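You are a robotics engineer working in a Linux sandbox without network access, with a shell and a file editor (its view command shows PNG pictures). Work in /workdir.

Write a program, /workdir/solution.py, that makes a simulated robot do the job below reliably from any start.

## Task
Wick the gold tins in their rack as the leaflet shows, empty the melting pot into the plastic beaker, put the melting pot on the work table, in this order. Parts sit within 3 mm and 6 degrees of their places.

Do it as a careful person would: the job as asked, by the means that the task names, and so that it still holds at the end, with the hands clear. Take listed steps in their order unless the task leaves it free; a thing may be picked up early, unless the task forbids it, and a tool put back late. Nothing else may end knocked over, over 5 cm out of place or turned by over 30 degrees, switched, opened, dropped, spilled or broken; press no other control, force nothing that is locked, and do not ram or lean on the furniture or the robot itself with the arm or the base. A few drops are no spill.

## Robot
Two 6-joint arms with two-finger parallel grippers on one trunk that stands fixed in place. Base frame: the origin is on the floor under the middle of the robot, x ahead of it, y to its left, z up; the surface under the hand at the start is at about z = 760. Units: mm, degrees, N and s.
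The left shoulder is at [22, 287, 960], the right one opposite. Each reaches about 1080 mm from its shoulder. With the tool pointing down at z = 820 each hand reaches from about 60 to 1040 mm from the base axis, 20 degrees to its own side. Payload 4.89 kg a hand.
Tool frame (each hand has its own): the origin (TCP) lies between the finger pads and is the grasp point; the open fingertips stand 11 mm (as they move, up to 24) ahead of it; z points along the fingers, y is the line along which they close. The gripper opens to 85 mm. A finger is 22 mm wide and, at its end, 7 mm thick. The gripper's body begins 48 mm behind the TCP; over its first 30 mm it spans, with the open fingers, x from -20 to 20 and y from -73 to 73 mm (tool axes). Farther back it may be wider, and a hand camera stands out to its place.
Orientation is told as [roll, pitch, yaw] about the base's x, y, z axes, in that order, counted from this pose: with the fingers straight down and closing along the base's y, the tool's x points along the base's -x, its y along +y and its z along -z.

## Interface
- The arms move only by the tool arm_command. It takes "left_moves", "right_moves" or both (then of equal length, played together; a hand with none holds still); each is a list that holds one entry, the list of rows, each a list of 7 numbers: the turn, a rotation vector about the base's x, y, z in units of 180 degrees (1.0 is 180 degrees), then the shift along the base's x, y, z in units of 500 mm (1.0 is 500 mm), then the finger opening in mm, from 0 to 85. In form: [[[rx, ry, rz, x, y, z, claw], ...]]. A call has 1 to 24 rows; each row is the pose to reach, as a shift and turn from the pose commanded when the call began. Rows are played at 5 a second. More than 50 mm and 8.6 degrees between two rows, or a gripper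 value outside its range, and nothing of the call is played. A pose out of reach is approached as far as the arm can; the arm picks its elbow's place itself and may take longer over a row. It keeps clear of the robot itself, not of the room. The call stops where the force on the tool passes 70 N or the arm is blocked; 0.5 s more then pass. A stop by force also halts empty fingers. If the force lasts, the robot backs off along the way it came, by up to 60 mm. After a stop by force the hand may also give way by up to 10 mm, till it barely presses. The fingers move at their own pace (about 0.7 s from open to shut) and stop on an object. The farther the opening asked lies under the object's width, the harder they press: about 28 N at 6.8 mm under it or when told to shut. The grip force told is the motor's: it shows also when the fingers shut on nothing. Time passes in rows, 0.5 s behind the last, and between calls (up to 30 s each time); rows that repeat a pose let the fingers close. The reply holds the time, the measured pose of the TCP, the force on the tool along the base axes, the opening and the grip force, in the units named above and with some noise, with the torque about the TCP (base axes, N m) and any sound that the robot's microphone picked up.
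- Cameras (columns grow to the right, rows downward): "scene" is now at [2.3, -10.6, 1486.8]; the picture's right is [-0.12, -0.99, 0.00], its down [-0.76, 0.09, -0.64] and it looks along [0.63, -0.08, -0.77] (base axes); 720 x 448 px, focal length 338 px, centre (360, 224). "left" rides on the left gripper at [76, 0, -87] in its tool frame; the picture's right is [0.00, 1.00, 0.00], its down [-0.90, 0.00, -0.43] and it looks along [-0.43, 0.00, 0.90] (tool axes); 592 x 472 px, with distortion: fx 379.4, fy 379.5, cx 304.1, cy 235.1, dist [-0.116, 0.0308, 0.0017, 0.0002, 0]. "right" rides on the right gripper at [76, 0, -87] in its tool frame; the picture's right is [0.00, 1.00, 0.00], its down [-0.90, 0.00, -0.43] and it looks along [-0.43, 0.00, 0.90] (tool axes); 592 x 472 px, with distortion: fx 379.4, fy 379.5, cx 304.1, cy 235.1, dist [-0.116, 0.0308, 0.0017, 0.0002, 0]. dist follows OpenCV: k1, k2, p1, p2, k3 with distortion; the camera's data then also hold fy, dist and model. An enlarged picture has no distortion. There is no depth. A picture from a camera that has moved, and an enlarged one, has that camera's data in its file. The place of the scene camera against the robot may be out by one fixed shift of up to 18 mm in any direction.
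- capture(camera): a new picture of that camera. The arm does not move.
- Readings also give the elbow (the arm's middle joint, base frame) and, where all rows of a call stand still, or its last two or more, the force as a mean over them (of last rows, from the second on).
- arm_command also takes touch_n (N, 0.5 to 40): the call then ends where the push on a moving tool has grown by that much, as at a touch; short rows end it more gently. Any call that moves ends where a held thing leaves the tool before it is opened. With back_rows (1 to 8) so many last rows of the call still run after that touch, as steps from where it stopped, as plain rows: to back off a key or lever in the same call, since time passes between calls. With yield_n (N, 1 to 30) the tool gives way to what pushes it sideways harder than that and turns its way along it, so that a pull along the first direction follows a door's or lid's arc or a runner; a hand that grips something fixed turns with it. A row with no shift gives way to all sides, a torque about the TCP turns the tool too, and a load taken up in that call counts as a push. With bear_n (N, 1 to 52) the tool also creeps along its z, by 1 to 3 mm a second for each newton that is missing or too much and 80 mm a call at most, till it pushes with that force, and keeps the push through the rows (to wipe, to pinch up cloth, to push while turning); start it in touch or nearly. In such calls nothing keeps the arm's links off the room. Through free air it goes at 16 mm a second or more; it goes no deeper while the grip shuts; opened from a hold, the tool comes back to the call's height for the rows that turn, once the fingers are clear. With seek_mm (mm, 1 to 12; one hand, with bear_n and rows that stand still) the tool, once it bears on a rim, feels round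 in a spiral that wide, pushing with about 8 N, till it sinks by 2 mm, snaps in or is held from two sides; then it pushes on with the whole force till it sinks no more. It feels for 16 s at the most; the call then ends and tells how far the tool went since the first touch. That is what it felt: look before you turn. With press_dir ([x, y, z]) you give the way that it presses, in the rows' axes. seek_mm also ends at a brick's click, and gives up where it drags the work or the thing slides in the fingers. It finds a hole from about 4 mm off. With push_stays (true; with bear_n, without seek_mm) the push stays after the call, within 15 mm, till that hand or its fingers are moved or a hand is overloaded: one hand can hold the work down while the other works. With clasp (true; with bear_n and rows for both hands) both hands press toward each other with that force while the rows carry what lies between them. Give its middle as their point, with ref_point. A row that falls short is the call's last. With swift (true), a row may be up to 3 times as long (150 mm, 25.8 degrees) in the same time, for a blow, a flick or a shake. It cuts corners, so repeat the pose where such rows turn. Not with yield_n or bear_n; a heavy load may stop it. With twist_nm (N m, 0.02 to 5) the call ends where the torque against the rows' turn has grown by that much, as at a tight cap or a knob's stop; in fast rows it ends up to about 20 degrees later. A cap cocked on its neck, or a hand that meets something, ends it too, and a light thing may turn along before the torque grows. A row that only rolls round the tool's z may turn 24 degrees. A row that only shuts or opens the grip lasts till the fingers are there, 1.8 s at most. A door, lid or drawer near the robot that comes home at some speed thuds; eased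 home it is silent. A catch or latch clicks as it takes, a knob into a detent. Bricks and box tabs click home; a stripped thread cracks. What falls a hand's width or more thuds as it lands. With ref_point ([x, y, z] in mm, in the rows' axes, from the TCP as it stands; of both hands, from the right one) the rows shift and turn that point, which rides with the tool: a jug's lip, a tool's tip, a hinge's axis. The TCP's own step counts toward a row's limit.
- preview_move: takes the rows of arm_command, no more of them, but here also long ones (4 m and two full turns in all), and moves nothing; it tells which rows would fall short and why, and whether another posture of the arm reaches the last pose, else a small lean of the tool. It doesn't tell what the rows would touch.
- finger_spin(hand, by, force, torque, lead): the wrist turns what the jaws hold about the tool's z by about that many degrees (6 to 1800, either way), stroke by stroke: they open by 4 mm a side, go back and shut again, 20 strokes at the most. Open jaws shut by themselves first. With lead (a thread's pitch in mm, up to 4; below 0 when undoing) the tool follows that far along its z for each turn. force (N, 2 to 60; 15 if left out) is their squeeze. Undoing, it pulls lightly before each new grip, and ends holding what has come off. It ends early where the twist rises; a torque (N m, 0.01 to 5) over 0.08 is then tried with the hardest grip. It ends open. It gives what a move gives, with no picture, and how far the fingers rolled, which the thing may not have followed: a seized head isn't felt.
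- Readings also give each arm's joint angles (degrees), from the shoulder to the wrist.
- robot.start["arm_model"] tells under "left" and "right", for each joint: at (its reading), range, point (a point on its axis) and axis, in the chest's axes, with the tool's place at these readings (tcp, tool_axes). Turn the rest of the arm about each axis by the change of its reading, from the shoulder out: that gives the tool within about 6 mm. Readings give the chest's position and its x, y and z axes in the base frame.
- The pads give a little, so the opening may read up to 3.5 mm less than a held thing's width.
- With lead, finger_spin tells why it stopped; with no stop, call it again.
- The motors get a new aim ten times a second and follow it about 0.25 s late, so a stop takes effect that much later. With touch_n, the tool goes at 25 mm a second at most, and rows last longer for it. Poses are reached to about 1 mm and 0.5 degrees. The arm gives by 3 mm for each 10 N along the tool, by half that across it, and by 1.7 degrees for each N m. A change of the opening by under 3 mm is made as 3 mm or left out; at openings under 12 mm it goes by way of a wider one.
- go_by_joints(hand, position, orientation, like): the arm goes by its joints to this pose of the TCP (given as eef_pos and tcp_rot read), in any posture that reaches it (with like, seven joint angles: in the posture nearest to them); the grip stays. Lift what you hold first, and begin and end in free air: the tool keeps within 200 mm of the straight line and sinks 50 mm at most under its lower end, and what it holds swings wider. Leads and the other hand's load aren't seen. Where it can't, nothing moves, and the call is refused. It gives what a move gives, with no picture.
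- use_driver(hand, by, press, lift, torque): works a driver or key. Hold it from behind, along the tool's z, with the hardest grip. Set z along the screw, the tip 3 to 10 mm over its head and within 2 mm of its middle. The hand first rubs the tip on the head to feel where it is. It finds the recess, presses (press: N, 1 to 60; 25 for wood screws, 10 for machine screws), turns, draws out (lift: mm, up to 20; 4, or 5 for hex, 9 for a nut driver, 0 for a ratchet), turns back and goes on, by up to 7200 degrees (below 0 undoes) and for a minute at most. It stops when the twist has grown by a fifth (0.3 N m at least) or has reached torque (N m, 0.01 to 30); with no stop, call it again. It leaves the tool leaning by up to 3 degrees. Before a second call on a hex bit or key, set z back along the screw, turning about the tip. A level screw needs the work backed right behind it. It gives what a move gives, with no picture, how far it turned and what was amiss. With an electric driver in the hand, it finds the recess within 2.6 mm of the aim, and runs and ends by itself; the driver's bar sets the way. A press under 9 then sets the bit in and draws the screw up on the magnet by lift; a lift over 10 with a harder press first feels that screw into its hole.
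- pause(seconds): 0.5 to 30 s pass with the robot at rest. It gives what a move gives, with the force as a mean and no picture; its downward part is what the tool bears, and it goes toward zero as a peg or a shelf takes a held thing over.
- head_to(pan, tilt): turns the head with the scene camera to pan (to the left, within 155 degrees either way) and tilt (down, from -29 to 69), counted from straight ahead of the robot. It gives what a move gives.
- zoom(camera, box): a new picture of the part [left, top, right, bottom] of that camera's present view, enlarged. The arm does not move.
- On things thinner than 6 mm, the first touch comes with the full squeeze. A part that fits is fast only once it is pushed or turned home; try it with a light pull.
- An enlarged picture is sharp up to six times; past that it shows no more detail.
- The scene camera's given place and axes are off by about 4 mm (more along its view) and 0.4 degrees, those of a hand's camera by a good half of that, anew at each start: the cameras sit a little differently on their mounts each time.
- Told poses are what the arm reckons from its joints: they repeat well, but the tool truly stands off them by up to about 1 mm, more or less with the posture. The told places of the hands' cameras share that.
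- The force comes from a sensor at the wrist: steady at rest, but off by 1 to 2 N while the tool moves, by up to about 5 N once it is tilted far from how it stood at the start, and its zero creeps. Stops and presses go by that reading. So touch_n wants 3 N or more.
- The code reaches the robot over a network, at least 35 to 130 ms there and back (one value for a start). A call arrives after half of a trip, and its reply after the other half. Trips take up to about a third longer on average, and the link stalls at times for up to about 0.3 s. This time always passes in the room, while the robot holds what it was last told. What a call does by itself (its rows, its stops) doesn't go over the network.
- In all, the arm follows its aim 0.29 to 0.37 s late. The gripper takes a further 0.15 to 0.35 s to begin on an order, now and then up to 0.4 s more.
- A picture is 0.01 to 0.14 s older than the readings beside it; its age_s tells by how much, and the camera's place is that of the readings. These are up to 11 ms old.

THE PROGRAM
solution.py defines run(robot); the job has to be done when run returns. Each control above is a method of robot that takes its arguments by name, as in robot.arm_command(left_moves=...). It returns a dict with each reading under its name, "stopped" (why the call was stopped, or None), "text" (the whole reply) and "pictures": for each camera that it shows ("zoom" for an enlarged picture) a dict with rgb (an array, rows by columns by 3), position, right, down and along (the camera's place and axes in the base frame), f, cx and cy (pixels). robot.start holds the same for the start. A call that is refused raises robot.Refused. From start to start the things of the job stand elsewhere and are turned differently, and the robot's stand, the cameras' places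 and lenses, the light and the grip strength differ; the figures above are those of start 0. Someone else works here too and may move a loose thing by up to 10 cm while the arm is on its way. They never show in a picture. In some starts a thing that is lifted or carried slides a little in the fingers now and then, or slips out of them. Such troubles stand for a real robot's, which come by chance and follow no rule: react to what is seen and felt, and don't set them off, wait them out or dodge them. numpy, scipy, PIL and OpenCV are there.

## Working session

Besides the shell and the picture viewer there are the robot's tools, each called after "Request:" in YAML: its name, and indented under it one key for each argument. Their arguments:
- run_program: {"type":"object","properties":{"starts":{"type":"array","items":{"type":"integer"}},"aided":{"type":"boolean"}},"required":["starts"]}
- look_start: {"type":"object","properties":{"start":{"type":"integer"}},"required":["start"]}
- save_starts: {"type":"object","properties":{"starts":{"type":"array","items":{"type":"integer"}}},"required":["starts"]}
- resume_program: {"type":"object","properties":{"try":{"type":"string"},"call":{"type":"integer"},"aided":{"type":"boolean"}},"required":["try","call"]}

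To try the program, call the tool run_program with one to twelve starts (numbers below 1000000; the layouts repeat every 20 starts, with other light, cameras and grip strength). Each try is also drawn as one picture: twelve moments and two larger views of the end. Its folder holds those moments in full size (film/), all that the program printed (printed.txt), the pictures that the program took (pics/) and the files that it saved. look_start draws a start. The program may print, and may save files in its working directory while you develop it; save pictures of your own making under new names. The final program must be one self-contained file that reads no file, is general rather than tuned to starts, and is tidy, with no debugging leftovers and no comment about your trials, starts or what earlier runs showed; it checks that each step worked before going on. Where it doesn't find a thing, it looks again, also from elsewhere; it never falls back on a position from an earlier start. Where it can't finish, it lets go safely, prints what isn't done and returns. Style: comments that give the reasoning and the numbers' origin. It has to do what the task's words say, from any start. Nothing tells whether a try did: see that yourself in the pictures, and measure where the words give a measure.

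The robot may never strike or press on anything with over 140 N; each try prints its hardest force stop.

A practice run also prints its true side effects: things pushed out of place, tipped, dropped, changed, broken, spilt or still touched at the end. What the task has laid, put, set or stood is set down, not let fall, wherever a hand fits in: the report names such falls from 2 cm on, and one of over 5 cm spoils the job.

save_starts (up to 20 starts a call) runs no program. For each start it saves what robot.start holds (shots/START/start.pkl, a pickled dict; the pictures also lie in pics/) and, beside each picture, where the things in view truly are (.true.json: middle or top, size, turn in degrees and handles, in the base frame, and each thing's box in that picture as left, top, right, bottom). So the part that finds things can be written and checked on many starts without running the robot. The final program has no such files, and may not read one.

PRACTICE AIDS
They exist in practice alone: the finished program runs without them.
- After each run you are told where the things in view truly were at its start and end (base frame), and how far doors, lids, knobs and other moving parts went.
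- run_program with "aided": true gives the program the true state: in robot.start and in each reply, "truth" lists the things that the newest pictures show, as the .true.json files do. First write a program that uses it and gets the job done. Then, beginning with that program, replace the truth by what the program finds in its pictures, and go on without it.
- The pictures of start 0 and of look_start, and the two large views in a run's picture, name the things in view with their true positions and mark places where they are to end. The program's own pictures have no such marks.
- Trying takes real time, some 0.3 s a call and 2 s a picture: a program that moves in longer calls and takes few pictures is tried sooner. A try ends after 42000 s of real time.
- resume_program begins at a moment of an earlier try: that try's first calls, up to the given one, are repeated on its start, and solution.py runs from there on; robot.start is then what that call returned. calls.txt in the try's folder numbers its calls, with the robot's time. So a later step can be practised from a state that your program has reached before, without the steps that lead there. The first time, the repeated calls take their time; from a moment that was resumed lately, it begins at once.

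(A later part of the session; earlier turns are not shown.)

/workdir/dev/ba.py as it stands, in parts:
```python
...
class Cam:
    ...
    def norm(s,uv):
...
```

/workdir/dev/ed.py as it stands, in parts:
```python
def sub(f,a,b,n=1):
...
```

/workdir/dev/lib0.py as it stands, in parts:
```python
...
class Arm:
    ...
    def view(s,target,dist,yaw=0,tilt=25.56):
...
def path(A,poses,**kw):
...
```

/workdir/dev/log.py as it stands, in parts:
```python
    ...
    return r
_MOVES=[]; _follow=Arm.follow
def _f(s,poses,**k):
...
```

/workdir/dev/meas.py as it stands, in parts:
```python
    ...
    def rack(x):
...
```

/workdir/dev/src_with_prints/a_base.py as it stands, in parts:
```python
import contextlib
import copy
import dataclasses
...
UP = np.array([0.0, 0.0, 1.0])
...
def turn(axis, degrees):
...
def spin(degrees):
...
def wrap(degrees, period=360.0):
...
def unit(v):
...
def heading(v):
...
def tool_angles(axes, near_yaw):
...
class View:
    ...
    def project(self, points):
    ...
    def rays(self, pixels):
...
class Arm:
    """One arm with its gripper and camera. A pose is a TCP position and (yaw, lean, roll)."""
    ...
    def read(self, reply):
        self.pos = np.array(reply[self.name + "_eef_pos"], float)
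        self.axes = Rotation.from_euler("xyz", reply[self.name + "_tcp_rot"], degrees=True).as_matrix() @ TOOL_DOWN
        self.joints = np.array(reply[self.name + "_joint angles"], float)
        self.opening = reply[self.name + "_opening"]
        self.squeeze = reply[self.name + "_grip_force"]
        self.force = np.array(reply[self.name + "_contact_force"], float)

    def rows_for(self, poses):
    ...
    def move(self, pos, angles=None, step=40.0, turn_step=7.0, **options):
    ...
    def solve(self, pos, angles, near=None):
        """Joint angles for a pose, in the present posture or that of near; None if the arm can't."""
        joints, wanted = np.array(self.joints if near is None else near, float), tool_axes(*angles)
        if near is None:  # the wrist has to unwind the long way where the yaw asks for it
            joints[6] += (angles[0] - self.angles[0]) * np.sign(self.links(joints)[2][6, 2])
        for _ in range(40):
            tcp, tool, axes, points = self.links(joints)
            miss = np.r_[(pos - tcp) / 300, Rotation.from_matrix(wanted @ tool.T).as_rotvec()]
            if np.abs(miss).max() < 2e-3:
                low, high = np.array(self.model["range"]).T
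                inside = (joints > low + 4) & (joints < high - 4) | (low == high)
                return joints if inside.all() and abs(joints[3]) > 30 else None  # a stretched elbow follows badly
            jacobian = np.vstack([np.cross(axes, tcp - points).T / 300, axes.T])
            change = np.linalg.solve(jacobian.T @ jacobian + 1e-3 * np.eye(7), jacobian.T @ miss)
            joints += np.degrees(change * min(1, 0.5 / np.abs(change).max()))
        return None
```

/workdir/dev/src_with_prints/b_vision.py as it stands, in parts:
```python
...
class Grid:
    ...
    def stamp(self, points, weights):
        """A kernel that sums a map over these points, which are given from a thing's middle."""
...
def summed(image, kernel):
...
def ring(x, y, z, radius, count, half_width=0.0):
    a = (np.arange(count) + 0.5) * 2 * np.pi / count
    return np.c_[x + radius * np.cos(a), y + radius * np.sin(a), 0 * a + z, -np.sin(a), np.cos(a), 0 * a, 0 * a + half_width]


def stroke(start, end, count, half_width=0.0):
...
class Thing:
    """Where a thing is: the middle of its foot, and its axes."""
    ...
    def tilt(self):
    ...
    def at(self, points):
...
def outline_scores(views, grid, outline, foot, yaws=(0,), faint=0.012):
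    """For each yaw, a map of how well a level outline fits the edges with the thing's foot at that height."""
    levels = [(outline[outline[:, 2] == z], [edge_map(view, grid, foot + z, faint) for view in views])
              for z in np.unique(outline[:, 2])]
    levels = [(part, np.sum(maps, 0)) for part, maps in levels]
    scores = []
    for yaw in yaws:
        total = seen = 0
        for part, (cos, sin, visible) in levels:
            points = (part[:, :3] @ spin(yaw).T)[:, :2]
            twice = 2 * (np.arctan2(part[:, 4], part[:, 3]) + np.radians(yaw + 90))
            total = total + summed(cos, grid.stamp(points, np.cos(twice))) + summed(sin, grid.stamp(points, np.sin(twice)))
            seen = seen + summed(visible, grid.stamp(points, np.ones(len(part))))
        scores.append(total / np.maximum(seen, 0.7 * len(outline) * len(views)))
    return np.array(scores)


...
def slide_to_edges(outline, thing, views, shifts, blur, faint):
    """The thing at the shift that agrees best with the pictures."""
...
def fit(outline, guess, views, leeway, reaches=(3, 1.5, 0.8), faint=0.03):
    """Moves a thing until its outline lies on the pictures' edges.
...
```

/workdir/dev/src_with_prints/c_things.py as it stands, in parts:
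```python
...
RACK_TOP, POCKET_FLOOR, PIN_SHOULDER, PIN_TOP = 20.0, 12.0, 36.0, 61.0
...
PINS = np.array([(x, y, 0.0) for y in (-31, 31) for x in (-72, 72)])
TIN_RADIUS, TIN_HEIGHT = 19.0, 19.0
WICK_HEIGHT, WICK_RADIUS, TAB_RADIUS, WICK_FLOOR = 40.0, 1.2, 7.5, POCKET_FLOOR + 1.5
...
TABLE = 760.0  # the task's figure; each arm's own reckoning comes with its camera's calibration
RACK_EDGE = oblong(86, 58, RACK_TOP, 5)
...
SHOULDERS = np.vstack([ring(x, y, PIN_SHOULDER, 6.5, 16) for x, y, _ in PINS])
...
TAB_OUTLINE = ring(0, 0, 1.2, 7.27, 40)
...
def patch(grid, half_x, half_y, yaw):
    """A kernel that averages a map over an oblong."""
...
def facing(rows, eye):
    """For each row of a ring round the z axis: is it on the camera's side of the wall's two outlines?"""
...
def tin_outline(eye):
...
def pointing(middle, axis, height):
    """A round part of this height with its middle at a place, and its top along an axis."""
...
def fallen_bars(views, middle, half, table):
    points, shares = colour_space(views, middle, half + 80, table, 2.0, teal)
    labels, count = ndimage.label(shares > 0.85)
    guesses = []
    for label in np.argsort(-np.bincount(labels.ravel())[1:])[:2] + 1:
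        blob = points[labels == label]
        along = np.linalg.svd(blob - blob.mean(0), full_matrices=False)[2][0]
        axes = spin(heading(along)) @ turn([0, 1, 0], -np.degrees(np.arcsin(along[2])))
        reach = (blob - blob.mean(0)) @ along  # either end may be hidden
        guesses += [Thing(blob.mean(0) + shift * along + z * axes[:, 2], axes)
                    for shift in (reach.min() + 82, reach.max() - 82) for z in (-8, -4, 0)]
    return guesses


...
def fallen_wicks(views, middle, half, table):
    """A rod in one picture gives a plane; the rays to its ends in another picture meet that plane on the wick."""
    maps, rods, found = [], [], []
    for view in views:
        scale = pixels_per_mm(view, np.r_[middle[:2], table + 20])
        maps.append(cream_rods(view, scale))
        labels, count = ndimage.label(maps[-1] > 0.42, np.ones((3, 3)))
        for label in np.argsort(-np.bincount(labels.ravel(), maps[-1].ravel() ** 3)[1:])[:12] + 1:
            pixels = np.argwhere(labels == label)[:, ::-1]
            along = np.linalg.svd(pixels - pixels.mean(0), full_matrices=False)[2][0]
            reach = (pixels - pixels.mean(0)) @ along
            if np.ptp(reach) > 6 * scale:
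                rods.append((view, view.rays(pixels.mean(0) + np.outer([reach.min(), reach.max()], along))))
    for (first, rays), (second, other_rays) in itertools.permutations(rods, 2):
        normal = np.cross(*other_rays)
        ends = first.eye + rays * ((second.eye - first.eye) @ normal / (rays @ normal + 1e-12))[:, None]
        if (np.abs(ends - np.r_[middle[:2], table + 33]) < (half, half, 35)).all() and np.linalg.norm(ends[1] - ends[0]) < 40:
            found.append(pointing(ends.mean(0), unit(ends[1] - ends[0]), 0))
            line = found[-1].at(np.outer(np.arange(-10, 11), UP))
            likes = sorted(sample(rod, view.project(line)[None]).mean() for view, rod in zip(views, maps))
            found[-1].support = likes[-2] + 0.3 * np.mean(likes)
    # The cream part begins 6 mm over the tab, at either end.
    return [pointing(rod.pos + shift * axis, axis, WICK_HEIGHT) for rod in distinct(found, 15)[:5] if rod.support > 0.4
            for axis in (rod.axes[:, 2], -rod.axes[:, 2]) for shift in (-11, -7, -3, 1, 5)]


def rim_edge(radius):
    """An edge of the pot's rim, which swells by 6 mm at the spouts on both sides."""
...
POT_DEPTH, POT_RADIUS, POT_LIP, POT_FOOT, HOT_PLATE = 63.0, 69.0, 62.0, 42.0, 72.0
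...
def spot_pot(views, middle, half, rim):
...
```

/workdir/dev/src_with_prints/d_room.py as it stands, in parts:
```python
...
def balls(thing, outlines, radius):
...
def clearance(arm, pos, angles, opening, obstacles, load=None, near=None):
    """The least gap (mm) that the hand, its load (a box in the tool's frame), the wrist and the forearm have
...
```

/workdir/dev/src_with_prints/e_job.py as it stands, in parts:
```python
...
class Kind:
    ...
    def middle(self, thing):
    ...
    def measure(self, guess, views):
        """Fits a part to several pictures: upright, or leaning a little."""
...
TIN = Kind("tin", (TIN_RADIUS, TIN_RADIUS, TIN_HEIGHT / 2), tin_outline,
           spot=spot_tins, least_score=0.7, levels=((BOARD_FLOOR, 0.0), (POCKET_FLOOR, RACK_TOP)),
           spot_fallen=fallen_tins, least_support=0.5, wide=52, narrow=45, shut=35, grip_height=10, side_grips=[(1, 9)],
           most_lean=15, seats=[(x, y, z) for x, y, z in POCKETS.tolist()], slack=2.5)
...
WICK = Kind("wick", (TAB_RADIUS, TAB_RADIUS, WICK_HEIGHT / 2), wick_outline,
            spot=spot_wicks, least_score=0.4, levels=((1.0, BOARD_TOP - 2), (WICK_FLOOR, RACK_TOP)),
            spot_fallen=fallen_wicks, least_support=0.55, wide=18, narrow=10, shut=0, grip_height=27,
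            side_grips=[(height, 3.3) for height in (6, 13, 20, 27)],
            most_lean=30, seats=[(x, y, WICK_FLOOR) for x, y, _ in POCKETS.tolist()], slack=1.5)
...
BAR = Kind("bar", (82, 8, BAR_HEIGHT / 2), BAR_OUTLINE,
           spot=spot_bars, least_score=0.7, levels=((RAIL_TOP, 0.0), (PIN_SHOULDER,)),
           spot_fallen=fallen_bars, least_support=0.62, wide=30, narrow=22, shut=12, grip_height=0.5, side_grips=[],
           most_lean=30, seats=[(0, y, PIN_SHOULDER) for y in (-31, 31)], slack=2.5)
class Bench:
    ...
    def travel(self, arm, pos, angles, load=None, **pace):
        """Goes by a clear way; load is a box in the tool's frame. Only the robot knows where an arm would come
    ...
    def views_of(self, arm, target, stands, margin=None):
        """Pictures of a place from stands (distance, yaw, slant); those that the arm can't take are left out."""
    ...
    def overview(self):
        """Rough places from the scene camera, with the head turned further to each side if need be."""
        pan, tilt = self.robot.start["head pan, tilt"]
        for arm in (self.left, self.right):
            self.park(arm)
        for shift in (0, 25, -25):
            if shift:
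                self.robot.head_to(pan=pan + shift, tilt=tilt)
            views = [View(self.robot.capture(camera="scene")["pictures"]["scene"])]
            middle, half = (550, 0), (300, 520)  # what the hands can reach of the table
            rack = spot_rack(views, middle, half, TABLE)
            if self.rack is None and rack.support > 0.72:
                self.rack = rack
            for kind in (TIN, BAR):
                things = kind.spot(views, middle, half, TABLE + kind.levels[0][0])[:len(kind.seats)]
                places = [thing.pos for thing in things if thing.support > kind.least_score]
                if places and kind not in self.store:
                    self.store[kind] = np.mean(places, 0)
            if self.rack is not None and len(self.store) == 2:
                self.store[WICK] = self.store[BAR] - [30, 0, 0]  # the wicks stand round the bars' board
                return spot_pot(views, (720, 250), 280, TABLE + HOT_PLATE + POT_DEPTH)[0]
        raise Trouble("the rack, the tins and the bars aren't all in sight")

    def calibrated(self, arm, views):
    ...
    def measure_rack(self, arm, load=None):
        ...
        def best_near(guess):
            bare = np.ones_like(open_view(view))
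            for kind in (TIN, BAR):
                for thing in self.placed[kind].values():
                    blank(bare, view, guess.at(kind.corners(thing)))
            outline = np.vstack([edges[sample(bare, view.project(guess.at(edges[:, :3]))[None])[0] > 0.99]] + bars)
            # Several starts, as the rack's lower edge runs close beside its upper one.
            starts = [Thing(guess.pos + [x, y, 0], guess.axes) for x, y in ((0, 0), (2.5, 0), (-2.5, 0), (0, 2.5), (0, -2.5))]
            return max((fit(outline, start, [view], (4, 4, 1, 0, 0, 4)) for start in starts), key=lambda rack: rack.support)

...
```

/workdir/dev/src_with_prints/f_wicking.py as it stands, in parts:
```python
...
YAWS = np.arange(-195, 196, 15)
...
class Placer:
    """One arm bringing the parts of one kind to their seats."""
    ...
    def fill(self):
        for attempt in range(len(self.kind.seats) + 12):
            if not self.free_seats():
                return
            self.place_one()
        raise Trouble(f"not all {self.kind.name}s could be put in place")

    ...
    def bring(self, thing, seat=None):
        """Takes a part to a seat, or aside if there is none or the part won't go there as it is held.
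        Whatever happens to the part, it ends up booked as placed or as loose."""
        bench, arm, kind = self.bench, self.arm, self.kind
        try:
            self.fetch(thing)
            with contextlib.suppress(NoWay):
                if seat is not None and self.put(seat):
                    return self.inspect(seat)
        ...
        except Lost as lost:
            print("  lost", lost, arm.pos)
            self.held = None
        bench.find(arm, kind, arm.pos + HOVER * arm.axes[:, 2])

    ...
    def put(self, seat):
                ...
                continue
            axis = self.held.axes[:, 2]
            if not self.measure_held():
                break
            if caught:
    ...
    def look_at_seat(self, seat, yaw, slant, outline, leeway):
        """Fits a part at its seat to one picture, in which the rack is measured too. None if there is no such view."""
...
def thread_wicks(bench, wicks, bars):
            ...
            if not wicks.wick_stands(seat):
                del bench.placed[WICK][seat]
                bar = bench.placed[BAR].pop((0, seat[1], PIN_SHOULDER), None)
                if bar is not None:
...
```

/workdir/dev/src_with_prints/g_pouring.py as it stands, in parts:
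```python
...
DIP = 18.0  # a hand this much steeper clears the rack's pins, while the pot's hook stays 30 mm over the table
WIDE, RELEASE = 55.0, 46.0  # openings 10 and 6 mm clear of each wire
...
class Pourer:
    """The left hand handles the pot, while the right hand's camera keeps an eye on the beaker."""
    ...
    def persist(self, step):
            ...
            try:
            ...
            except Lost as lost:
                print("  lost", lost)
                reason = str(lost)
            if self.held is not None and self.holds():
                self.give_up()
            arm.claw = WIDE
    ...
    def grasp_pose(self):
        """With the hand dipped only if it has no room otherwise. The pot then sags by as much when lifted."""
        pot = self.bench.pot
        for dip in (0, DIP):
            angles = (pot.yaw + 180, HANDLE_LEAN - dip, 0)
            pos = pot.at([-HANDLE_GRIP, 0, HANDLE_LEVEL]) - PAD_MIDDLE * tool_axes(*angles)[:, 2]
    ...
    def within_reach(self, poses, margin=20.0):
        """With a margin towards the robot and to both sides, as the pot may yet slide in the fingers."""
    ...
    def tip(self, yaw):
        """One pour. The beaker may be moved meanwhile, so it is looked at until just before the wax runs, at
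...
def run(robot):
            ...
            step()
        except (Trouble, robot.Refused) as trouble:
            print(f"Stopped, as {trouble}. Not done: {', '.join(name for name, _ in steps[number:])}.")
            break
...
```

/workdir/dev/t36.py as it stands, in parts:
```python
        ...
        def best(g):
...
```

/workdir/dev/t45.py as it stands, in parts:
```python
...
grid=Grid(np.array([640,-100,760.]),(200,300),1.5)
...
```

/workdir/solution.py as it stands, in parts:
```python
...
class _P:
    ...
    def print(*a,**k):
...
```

```bash
cd /workdir; python3 - <<'EOF'
import sys; sys.path.insert(0,'dev')
from ed import *
sub('a_base.py','import contextlib\n','''"""Wicks the gold tins, empties the melting pot into the beaker and stands the pot on the work table.

The leaflet shows a tin in each of the rack's four pockets, a tabbed wick in each tin, and two bars laid on the
rack's pins with one wick through each hole. The left hand takes the tins and the pot, the right hand the wicks and
the bars, as each of these stands on that hand's side.

The cameras tell no depth, so a thing is measured by fitting the outline of its known shape to pictures from several
sides. Things may be moved or slip, so each is measured anew before it is gripped, in the hand, and once put down.
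Units are mm, degrees and N; places are in the base frame unless said otherwise.
"""
import contextlib
''')
sub('f_wicking.py','''            print("  lost", lost, arm.pos)
''','''            print(f"Looking again, as {lost}.")
''')
sub('g_pouring.py','''                print("  lost", lost)
                reason = str(lost)
''','''                reason = str(lost)
            print(f"Taking the pot anew, as {reason}.")
''')
sub('f_wicking.py','''                del bench.placed[WICK][seat]
''','''                print("Placing a wick anew, as it doesn't stand in its tin's middle.")
                del bench.placed[WICK][seat]
''')
sub('e_job.py','''                return spot_pot(views, (720, 250), 280, TABLE + HOT_PLATE + POT_DEPTH)[0]
''','''                # In the left hand's share of the table; this only says where its camera looks first.
                return spot_pot(views, (720, 250), 280, TABLE + HOT_PLATE + POT_DEPTH)[0]
''')
sub('e_job.py','''        """Rough places from the scene camera, with the head turned further to each side if need be."""''',
'''        """Books rough places from the scene camera, with the head turned further to each side if need be.
        Returns the likeliest place of the pot."""''')
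sub('g_pouring.py','''        except (Trouble, robot.Refused) as trouble:
            print(f"Stopped, as''','''        except Exception as trouble:  # whatever it is, the hands still have to let go
            print(f"Stopped, as''')
sub('c_things.py','labels, count = ndimage.label(shares > 0.85)','labels = ndimage.label(shares > 0.85)[0]')
sub('c_things.py','labels, count = ndimage.label(maps[-1] > 0.42, np.ones((3, 3)))','labels = ndimage.label(maps[-1] > 0.42, np.ones((3, 3)))[0]')
sub('f_wicking.py','for attempt in range','for _ in range',0)
sub('g_pouring.py','for attempt in range','for _ in range',0)
EOF
cat > build.sh <<'EOF'
#!/bin/bash
# with tails: dev build (keeps the two-space log prints); without: the clean program
cd /workdir; python3 - "$@" <<'P'
import glob,sys,re
s='\n\n'.join(open(f).read() for f in sorted(glob.glob('src/*.py')))
open('dev/sol.py','w').write(s)
if len(sys.argv)==1: s=re.sub(r'(?m)^ *print\("  .*\n','',s)
open('solution.py','w').write(s+''.join(open(f).read() for f in sys.argv[1:]))
P
EOF
./build.sh; grep -n "print(" solution.py; python3 -m pyflakes solution.py 2>&1 | head; awk 'length>125{print length": "FILENAME":"FNR}' solution.py | sort -rn | head -60; wc -l solution.py
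python3 - <<'EOF'
import ast,collections,re
s=open('/workdir/solution.py').read(); t=ast.parse(s)
names=collections.Counter(n.id for n in ast.walk(t) if isinstance(n,ast.Name) and isinstance(n.ctx,ast.Load))
attrs=collections.Counter(n.attr for n in ast.walk(t) if isinstance(n,ast.Attribute) and isinstance(n.ctx,ast.Load))
for n in ast.walk(t):
    if isinstance(n,(ast.FunctionDef,ast.ClassDef)) and not names[n.name] and not attrs[n.name] and not n.name.startswith('__'): print('unused def',n.name)
    if isinstance(n,ast.Attribute) and isinstance(n.ctx,ast.Store) and not attrs[n.attr]: print('unused attr',n.attr,n.lineno)
    if isinstance(n,ast.FunctionDef):
        ld={m.id for m in ast.walk(n) if isinstance(m,ast.Name) and isinstance(m.ctx,ast.Load)}
        for m in ast.walk(n):
            if isinstance(m,ast.Name) and isinstance(m.ctx,ast.Store) and m.id not in ld and m.id!='_': print('unused local',n.name,m.id,m.lineno)
        for a in n.args.args:
            if a.arg not in ld and a.arg!='self': print('unused arg',n.name,a.arg)
for n in t.body:
    if isinstance(n,ast.Assign):
        for m in ast.walk(n):
            if isinstance(m,ast.Name) and isinstance(m.ctx,ast.Store) and not names[m.id] and m.id!='_': print('unused global',m.id)
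EOF
```

```text
1518:            print(f"Looking again, as {lost}.")
1804:                print("Placing a wick anew, as it doesn't stand in its tin's middle.")
1890:            print(f"Taking the pot anew, as {reason}.")
2177:            print(f"Stopped, as {trouble}. Not done: {', '.join(name for name, _ in steps[number:])}.")
2180:        print("The tins are wicked, the wax is in the beaker and the melting pot stands on the table.")
2188:            print(f"The {arm.name} hand couldn't be cleared away, as {trouble}.")
python3.13: No module named pyflakes
145: solution.py:1693
141: solution.py:1381
140: solution.py:1075
139: solution.py:1600
138: solution.py:229
137: solution.py:1226
136: solution.py:1327
132: solution.py:535
132: solution.py:2021
132: solution.py:1439
131: solution.py:730
131: solution.py:1782
131: solution.py:1101
130: solution.py:1620
130: solution.py:1548
130: solution.py:1443
129: solution.py:722
126: solution.py:910
126: solution.py:856
126: solution.py:1392
126: solution.py:1058
2188 solution.py
unused def run
unused attr squeeze 160
unused attr force 161
```

```bash
cd /workdir; for f in src/*.py; do awk -v f=$f 'length>120 && $0 !~ /print\("  /{print f":"FNR": "$0}' $f; done | sed 's/  \+/ /'
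```

```text
src/a_base.py:229: stopped = self.move(self.aim_pos + shift, tool_angles(turn([tilt[1], -tilt[0], 0], 1) @ upright, self.angles[0]), touch_n=4.0)
src/a_base.py:245: reply = self.robot.go_by_joints(hand=self.name, position=np.array(pos, float).tolist(), orientation=rot.tolist(),
src/a_base.py:290: return rot @ self.model["tcp"] + shift, rot @ np.array(self.model["tool_axes"]).T, np.array(axes), np.array(points)
src/b_vision.py:110: return np.c_[x + radius * np.cos(a), y + radius * np.sin(a), 0 * a + z, -np.sin(a), np.cos(a), 0 * a, 0 * a + half_width]
src/b_vision.py:167: total = total + summed(cos, grid.stamp(points, np.cos(twice))) + summed(sin, grid.stamp(points, np.sin(twice)))
src/b_vision.py:226: offset = offsets[best] + np.clip((before - after) / (2 * (before - 2 * peak + after) - 1e-9), -1, 1) * (offsets[1] - offsets[0])
src/b_vision.py:313: pairs.append((i, j, views[i].rays(first[near]) @ views[i].axes, views[j].rays(second[near]) @ views[j].axes))
src/c_things.py:63: found.append(Thing(np.r_[grid.xy[at], foot], spin(yaws[int(np.argmax(scores[:, at[0], at[1]]))]), float(best[at])))
src/c_things.py:78: scores = np.array([2 * summed(wood, patch(grid, 84, 56, yaw)) - 2 * summed(wood, patch(grid, 106, 78, yaw)) for yaw in yaws])
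src/c_things.py:86: scores = np.array([2 * summed(paint, patch(grid, 80, 7, yaw)) - 2.5 * summed(paint, patch(grid, 84, 24, yaw)) for yaw in yaws])
src/c_things.py:104: along = cv2.resize(unit(view.project(points + UP) - view.project(points)).reshape(24, 24, 2), tuple(view.size.tolist()))
src/c_things.py:179: return np.vstack([TAB_OUTLINE, tip[~facing(tip, eye)], stroke((0, 0, lowest), (0, 0, WICK_HEIGHT - 1), 20, WICK_RADIUS)])
src/c_things.py:212: poses = [slide_to_edges(lambda eye: tin_outline(eye)[::3], pointing(lump, axis, TIN_HEIGHT), views, shifts, 0.6, 0.02)
src/c_things.py:266: if (np.abs(ends - np.r_[middle[:2], table + 33]) < (half, half, 35)).all() and np.linalg.norm(ends[1] - ends[0]) < 40:
src/c_things.py:289: POT_RIM = np.vstack([rim_edge(POT_RADIUS), [row for row in rim_edge(59.5) if not -6 < row[0] < 32]]) # glare hides the rest
src/d_room.py:15: return balls(leaflet, [stroke((foot, y, 0), (156, y, 268), 26) for foot in (0, 193) for y in np.arange(0, -421, -15)], 14)
src/d_room.py:32: return np.vstack(pins + [balls(rack, [stroke((x, -60, RACK_TOP - 6), (x, 60, RACK_TOP - 6), 20) for x in np.linspace(-86, 86, 29)], 0)])
src/d_room.py:58: gaps.append((np.linalg.norm(obstacles[:, :3] - start - np.outer(share, end - start), axis=1) - obstacles[:, 3]).min() - 42)
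src/e_job.py:94: for thing, shape in ((self.leaflet, leaflet_balls), (self.beaker, beaker_balls), (self.pot, pot_balls), (self.rack, rack_balls)):
src/e_job.py:99: found += [kind.balls(thing.carried_by(self.rack.pos, self.rack.axes)) for thing in self.placed[kind].values()]
src/e_job.py:196: views = self.calibrated(arm, views + self.views_of(arm, board, [(330, -130, 35), (330, -90, 42), (330, -45, 42), (300, 0, 25)]))
src/e_job.py:251: edges = np.vstack([RACK_EDGE, SHOULDERS] + [ring(*seat[:2], RACK_TOP, 20, 28) for seat in TIN.seats if seat not in self.placed[TIN]])
src/e_job.py:262: starts = [Thing(guess.pos + [x, y, 0], guess.axes) for x, y in ((0, 0), (2.5, 0), (-2.5, 0), (0, 2.5), (0, -2.5))]
src/e_job.py:263: return max((fit(outline, start, [view], (4, 4, 1, 0, 0, 4)) for start in starts), key=lambda rack: rack.support)
src/e_job.py:305: found += [kind.measure(guess, views) for guess in kind.spot(views, middle, half, self.table[arm] + level)
src/e_job.py:310: taken = [kind.middle(thing) for thing in loose] + [self.rack.at(kind.middle(thing)) for thing in self.placed[kind].values()]
src/e_job.py:311: taken += [self.rack.at(pin + z * UP) for pin in PINS for z in (RACK_TOP, PIN_SHOULDER, PIN_TOP)] * (kind is WICK)
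src/e_job.py:314: if alone and thing.support > kind.least_support + 0.08 * (len(views) < 3):  # two pictures agree by chance more easily
src/f_wicking.py:77: yaws = YAWS + wrap(heading(axis), 15) * (thing.tilt > 4) if kind.is_round else thing.yaw + np.arange(-360, 361, 180)
src/f_wicking.py:83: cost += 15 * sum(axes[:, 2] @ failed[:, 2] > 0.98 and abs(axes[:, 1] @ failed[:, 1]) > 0.95 for failed in self.failed)
src/f_wicking.py:135: self.held.axes = Rotation.align_vectors([self.held.axes[:, 2] * [1, 0, 1]], [self.held.axes[:, 2]])[0].as_matrix() @ self.held.axes
src/f_wicking.py:156: fits = [fit(outline, Thing(self.held.pos + [along, 0, down], turn([0, 1, 0], pitch) @ self.held.axes), [view], leeway)
src/f_wicking.py:230: allowance += 0.55 * unit(tipped) if np.linalg.norm(tipped) > 0.8 else [0, -np.copysign(0.6 + abs(allowance[1]), allowance[1]), 0]
src/f_wicking.py:275: stopped = arm.move(resting + 15 * UP, step=5.0, touch_n=4.0) or arm.move(resting - 18 * UP, step=1.5, touch_n=3.0)
src/f_wicking.py:321: seen = self.look_at_seat(seat, yaw, 30, threaded_wick_outline if threaded else wick_outline, (3, 3, 0, 0, 0, 0))
src/f_wicking.py:323: if seen is not None and seen.support > 0.58 and apart(seen.pos, self.bench.rack.at(seat)) < (2.8 if threaded else 2.0):
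src/g_pouring.py:30: return max((fit(POT_RIM, guess, [view], [2] * 6, (2.5, 1.2)) for guess in guesses[:16]), key=lambda pot: pot.support)
src/g_pouring.py:129: if all(clearance(self.arm, pos + high * UP, angles, WIDE, self.bench.obstacles(pot)) > 1 for high in (0, HOVER)):
src/g_pouring.py:148: if not (arm.move(pos + 25 * UP, angles, step=10.0, touch_n=8.0) or arm.move(pos, step=4.0, touch_n=3.0)):
src/g_pouring.py:210: if min(clearance(self.arm, *pose, 40, obstacles) for pose in poses[::4] + poses[-1:]) > 10 and self.within_reach(poses):
src/g_pouring.py:301: return all(clearance(self.arm, *pose, RELEASE, obstacles) > 3 for pose in way) and self.within_reach(way, margin)
src/g_pouring.py:362: tins, wicks, bars = Placer(bench, bench.left, TIN), Placer(bench, bench.right, WICK), Placer(bench, bench.right, BAR)
```

```bash
cd /workdir; cp solution.py dev/before_wrap.py; python3 - <<'EOF'
import sys; sys.path.insert(0,'dev')
from ed import *
A,B,C,D,E,F,G='a_base.py','b_vision.py','c_things.py','d_room.py','e_job.py','f_wicking.py','g_pouring.py'
sub(A,'''        self.squeeze = reply[self.name + "_grip_force"]
        self.force = np.array(reply[self.name + "_contact_force"], float)
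''','')
sub(A,'''            stopped = self.move(self.aim_pos + shift, tool_angles(turn([tilt[1], -tilt[0], 0], 1) @ upright, self.angles[0]), touch_n=4.0)
''','''            angles = tool_angles(turn([tilt[1], -tilt[0], 0], 1) @ upright, self.angles[0])
            stopped = self.move(self.aim_pos + shift, angles, touch_n=4.0)
''')
sub(A,'''position=np.array(pos, float).tolist(), orientation=rot.tolist(),
                                        like=joints.tolist())''','''position=np.array(pos, float).tolist(),
                                        orientation=rot.tolist(), like=joints.tolist())''')
sub(A,'''        return rot @ self.model["tcp"] + shift, rot @ np.array(self.model["tool_axes"]).T, np.array(axes), np.array(points)
''','''        tcp, tool = rot @ self.model["tcp"] + shift, rot @ np.array(self.model["tool_axes"]).T
        return tcp, tool, np.array(axes), np.array(points)
''')
sub(B,'''    a = (np.arange(count) + 0.5) * 2 * np.pi / count
    return np.c_[x + radius * np.cos(a), y + radius * np.sin(a), 0 * a + z, -np.sin(a), np.cos(a), 0 * a, 0 * a + half_width]
''','''    angles = (np.arange(count) + 0.5) * 2 * np.pi / count
    cos, sin, zero = np.cos(angles), np.sin(angles), np.zeros(count)
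    return np.c_[x + radius * cos, y + radius * sin, zero + z, -sin, cos, zero, zero + half_width]
''')
sub(B,'''            total = total + summed(cos, grid.stamp(points, np.cos(twice))) + summed(sin, grid.stamp(points, np.sin(twice)))
''','''            total = total + summed(cos, grid.stamp(points, np.cos(twice)))
            total = total + summed(sin, grid.stamp(points, np.sin(twice)))
''')
sub(B,'''    offset = offsets[best] + np.clip((before - after) / (2 * (before - 2 * peak + after) - 1e-9), -1, 1) * (offsets[1] - offsets[0])
''','''    vertex = np.clip((before - after) / (2 * (before - 2 * peak + after) - 1e-9), -1, 1)  # of a parabola through them
    offset = offsets[best] + vertex * (offsets[1] - offsets[0])
''')
sub(B,'''            pairs.append((i, j, views[i].rays(first[near]) @ views[i].axes, views[j].rays(second[near]) @ views[j].axes))
''','''            pairs.append((i, j, views[i].rays(first[near]) @ views[i].axes,
                          views[j].rays(second[near]) @ views[j].axes))
''')
sub(C,'''        found.append(Thing(np.r_[grid.xy[at], foot], spin(yaws[int(np.argmax(scores[:, at[0], at[1]]))]), float(best[at])))
''','''        yaw = yaws[int(np.argmax(scores[:, at[0], at[1]]))]
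        found.append(Thing(np.r_[grid.xy[at], foot], spin(yaw), float(best[at])))
''')
sub(C,'''patch(grid, 106, 78, yaw)) for yaw in yaws])''','''patch(grid, 106, 78, yaw))
                       for yaw in yaws])''')
sub(C,'''patch(grid, 84, 24, yaw)) for yaw in yaws])''','''patch(grid, 84, 24, yaw))
                       for yaw in yaws])''')
sub(C,'''    along = cv2.resize(unit(view.project(points + UP) - view.project(points)).reshape(24, 24, 2), tuple(view.size.tolist()))
''','''    upwards = unit(view.project(points + UP) - view.project(points))
    along = cv2.resize(upwards.reshape(24, 24, 2), tuple(view.size.tolist()))
''')
sub(C,'''    return np.vstack([TAB_OUTLINE, tip[~facing(tip, eye)], stroke((0, 0, lowest), (0, 0, WICK_HEIGHT - 1), 20, WICK_RADIUS)])
''','''    rod = stroke((0, 0, lowest), (0, 0, WICK_HEIGHT - 1), 20, WICK_RADIUS)
    return np.vstack([TAB_OUTLINE, tip[~facing(tip, eye)], rod])
''')
sub(C,'''        poses = [slide_to_edges(lambda eye: tin_outline(eye)[::3], pointing(lump, axis, TIN_HEIGHT), views, shifts, 0.6, 0.02)
                 for axis in axes]''','''        poses = [slide_to_edges(lambda eye: tin_outline(eye)[::3], pointing(lump, axis, TIN_HEIGHT), views, shifts,
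                                0.6, 0.02) for axis in axes]''')
sub(C,'''        if (np.abs(ends - np.r_[middle[:2], table + 33]) < (half, half, 35)).all() and np.linalg.norm(ends[1] - ends[0]) < 40:
''','''        inside = (np.abs(ends - np.r_[middle[:2], table + 33]) < (half, half, 35)).all()
        if inside and np.linalg.norm(ends[1] - ends[0]) < WICK_HEIGHT:
''')
sub(C,'''POT_RIM = np.vstack([rim_edge(POT_RADIUS), [row for row in rim_edge(59.5) if not -6 < row[0] < 32]])  # glare hides the rest
''','''# The rim's outer edge, and its inner one except where glare hides that.
POT_RIM = np.vstack([rim_edge(POT_RADIUS), [row for row in rim_edge(59.5) if not -6 < row[0] < 32]])
''')
sub(D,'''    return balls(leaflet, [stroke((foot, y, 0), (156, y, 268), 26) for foot in (0, 193) for y in np.arange(0, -421, -15)], 14)
''','''    ribs = [stroke((foot, y, 0), (156, y, 268), 26) for foot in (0, 193) for y in np.arange(0, -421, -15)]
    return balls(leaflet, ribs, 14)
''')
sub(D,'''    return np.vstack(pins + [balls(rack, [stroke((x, -60, RACK_TOP - 6), (x, 60, RACK_TOP - 6), 20) for x in np.linspace(-86, 86, 29)], 0)])
''','''    block = [stroke((x, -60, RACK_TOP - 6), (x, 60, RACK_TOP - 6), 20) for x in np.linspace(-86, 86, 29)]
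    return np.vstack(pins + [balls(rack, block, 0)])
''')
sub(D,'''        gaps.append((np.linalg.norm(obstacles[:, :3] - start - np.outer(share, end - start), axis=1) - obstacles[:, 3]).min() - 42)
''','''        distances = np.linalg.norm(obstacles[:, :3] - start - np.outer(share, end - start), axis=1)
        gaps.append((distances - obstacles[:, 3]).min() - 42)
''')
sub(E,'''(self.beaker, beaker_balls), (self.pot, pot_balls), (self.rack, rack_balls)):''','''(self.beaker, beaker_balls),
                             (self.pot, pot_balls), (self.rack, rack_balls)):''')
sub(E,'''self.rack.axes)) for thing in self.placed[kind].values()]
        return np.vstack(found)''','''self.rack.axes))
                      for thing in self.placed[kind].values()]
        return np.vstack(found)''')
sub(E,'''        views = self.calibrated(arm, views + self.views_of(arm, board, [(330, -130, 35), (330, -90, 42), (330, -45, 42), (300, 0, 25)]))
''','''        views += self.views_of(arm, board, [(330, -130, 35), (330, -90, 42), (330, -45, 42), (300, 0, 25)])
        views = self.calibrated(arm, views)
''')
sub(E,'''        edges = np.vstack([RACK_EDGE, SHOULDERS] + [ring(*seat[:2], RACK_TOP, 20, 28) for seat in TIN.seats if seat not in self.placed[TIN]])
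''','''        empty_pockets = [ring(*seat[:2], RACK_TOP, 20, 28) for seat in TIN.seats if seat not in self.placed[TIN]]
        edges = np.vstack([RACK_EDGE, SHOULDERS] + empty_pockets)
''')
sub(E,'''            starts = [Thing(guess.pos + [x, y, 0], guess.axes) for x, y in ((0, 0), (2.5, 0), (-2.5, 0), (0, 2.5), (0, -2.5))]
            return max((fit(outline, start, [view], (4, 4, 1, 0, 0, 4)) for start in starts), key=lambda rack: rack.support)
''','''            fits = [fit(outline, Thing(guess.pos + [x, y, 0], guess.axes), [view], (4, 4, 1, 0, 0, 4))
                    for x, y in ((0, 0), (2.5, 0), (-2.5, 0), (0, 2.5), (0, -2.5))]
            return max(fits, key=lambda rack: rack.support)
''')
sub(E,'# Several starts, as the rack','# From several guesses, as the rack')
sub(E,'''                found += [kind.measure(guess, views) for guess in kind.spot(views, middle, half, self.table[arm] + level)
''','''                guesses = kind.spot(views, middle, half, self.table[arm] + level)
                found += [kind.measure(guess, views) for guess in guesses
''')
sub(E,'''        taken = [kind.middle(thing) for thing in loose] + [self.rack.at(kind.middle(thing)) for thing in self.placed[kind].values()]
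        taken += [self.rack.at(pin + z * UP) for pin in PINS for z in (RACK_TOP, PIN_SHOULDER, PIN_TOP)] * (kind is WICK)
''','''        taken = [kind.middle(thing) for thing in loose]
        taken += [self.rack.at(kind.middle(thing)) for thing in self.placed[kind].values()]
        if kind is WICK:  # the rack's pins look much like wicks
            taken += [self.rack.at(pin + z * UP) for pin in PINS for z in (RACK_TOP, PIN_SHOULDER, PIN_TOP)]
        least_support = kind.least_support + 0.08 * (len(views) < 3)  # two pictures agree by chance more easily
''')
sub(E,'''thing.support > kind.least_support + 0.08 * (len(views) < 3):  # two pictures agree by chance more easily''','''thing.support > least_support:''')
sub(F,'''        yaws = YAWS + wrap(heading(axis), 15) * (thing.tilt > 4) if kind.is_round else thing.yaw + np.arange(-360, 361, 180)
''','''        if kind.is_round:
            yaws = YAWS + wrap(heading(axis), 15) * (thing.tilt > 4)
        else:
            yaws = thing.yaw + np.arange(-360, 361, 180)
''')
sub(F,'''failed[:, 1]) > 0.95 for failed in self.failed)''','''failed[:, 1]) > 0.95
                             for failed in self.failed)''')
sub(F,'''        self.held.axes = Rotation.align_vectors([self.held.axes[:, 2] * [1, 0, 1]], [self.held.axes[:, 2]])[0].as_matrix() @ self.held.axes
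''','''        axis = self.held.axes[:, 2]
        self.held.axes = Rotation.align_vectors([axis * [1, 0, 1]], [axis])[0].as_matrix() @ self.held.axes
''')
sub(F,'''            fits = [fit(outline, Thing(self.held.pos + [along, 0, down], turn([0, 1, 0], pitch) @ self.held.axes), [view], leeway)
                    for (down, pitch), along in itertools.product(slips, (-9, -6, -3, 0, 3, 6, 9))]
''','''            guesses = [Thing(self.held.pos + [along, 0, down], turn([0, 1, 0], pitch) @ self.held.axes)
                       for (down, pitch), along in itertools.product(slips, (-9, -6, -3, 0, 3, 6, 9))]
            fits = [fit(outline, guess, [view], leeway) for guess in guesses]
''')
sub(F,'''                allowance += 0.55 * unit(tipped) if np.linalg.norm(tipped) > 0.8 else [0, -np.copysign(0.6 + abs(allowance[1]), allowance[1]), 0]
''','''                if np.linalg.norm(tipped) > 0.8:
                    allowance += 0.55 * unit(tipped)
                else:
                    allowance[1] = -np.copysign(0.6, allowance[1])
''')
sub(F,'''        stopped = arm.move(resting + 15 * UP, step=5.0, touch_n=4.0) or arm.move(resting - 18 * UP, step=1.5, touch_n=3.0)
''','''        stopped = (arm.move(resting + 15 * UP, step=5.0, touch_n=4.0)
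                   or arm.move(resting - 18 * UP, step=1.5, touch_n=3.0))
''')
sub(F,'''        for yaw in yaws:
            seen = self.look_at_seat(seat, yaw, 30, threaded_wick_outline if threaded else wick_outline, (3, 3, 0, 0, 0, 0))
''','''        # The task allows 3 mm; before the bar is on, the rod also has to meet its hole.
        outline, slack = (threaded_wick_outline, 2.8) if threaded else (wick_outline, 2.0)
        for yaw in yaws:
            seen = self.look_at_seat(seat, yaw, 30, outline, (3, 3, 0, 0, 0, 0))
''')
sub(F,'''< (2.8 if threaded else 2.0):''','''< slack:''')
sub(G,'''    return max((fit(POT_RIM, guess, [view], [2] * 6, (2.5, 1.2)) for guess in guesses[:16]), key=lambda pot: pot.support)
''','''    fits = [fit(POT_RIM, guess, [view], [2] * 6, (2.5, 1.2)) for guess in guesses[:16]]
    return max(fits, key=lambda pot: pot.support)
''')
sub(G,'''        pot = self.bench.pot
        for dip in (0, DIP):''','''        pot = self.bench.pot
        obstacles = self.bench.obstacles(pot)
        for dip in (0, DIP):''')
sub(G,'WIDE, self.bench.obstacles(pot)) > 1','WIDE, obstacles) > 1')
sub(G,'''                if not (arm.move(pos + 25 * UP, angles, step=10.0, touch_n=8.0) or arm.move(pos, step=4.0, touch_n=3.0)):
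''','''                touched = (arm.move(pos + 25 * UP, angles, step=10.0, touch_n=8.0)
                           or arm.move(pos, step=4.0, touch_n=3.0))
                if not touched:
''')
sub(G,'''            if min(clearance(self.arm, *pose, 40, obstacles) for pose in poses[::4] + poses[-1:]) > 10 and self.within_reach(poses):
''','''            gap = min(clearance(self.arm, *pose, 40, obstacles) for pose in poses[::4] + poses[-1:])
            if gap > 10 and self.within_reach(poses):
''')
sub(G,'''        return all(clearance(self.arm, *pose, RELEASE, obstacles) > 3 for pose in way) and self.within_reach(way, margin)
''','''        clear = all(clearance(self.arm, *pose, RELEASE, obstacles) > 3 for pose in way)
        return clear and self.within_reach(way, margin)
''')
sub(G,'''    tins, wicks, bars = Placer(bench, bench.left, TIN), Placer(bench, bench.right, WICK), Placer(bench, bench.right, BAR)
    pourer = Pourer(bench)
''','''    tins, pourer = Placer(bench, bench.left, TIN), Pourer(bench)
    wicks, bars = Placer(bench, bench.right, WICK), Placer(bench, bench.right, BAR)
''')
s=open('dev/log.py').read()
s=s.replace("_MOVES=[];","""_read=Arm.read
def _r(s,reply): _read(s,reply); s.squeeze=reply[s.name+'_grip_force']; s.force=np.array(reply[s.name+'_contact_force'],float)
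Arm.read=_r
_MOVES=[];""")
open('dev/log.py','w').write(s)
EOF
./build.sh; python3 -c "import solution"; awk 'length>120{print length": "FNR}' solution.py; grep -n -i "start\b\|starts\|trial\|earlier\|run " solution.py | grep "#\|\"\"\"" ; grep -n "open(\|pickle\|truth" solution.py; diff dev/before_wrap.py solution.py | grep -c '^[<>]'
```

```text
485:    """How well a picture's edges run along an outline, with the thing at each of these small shifts.
840:# A part that has been dropped may lie in any way. These searches give poses to start a fit from.
141
```

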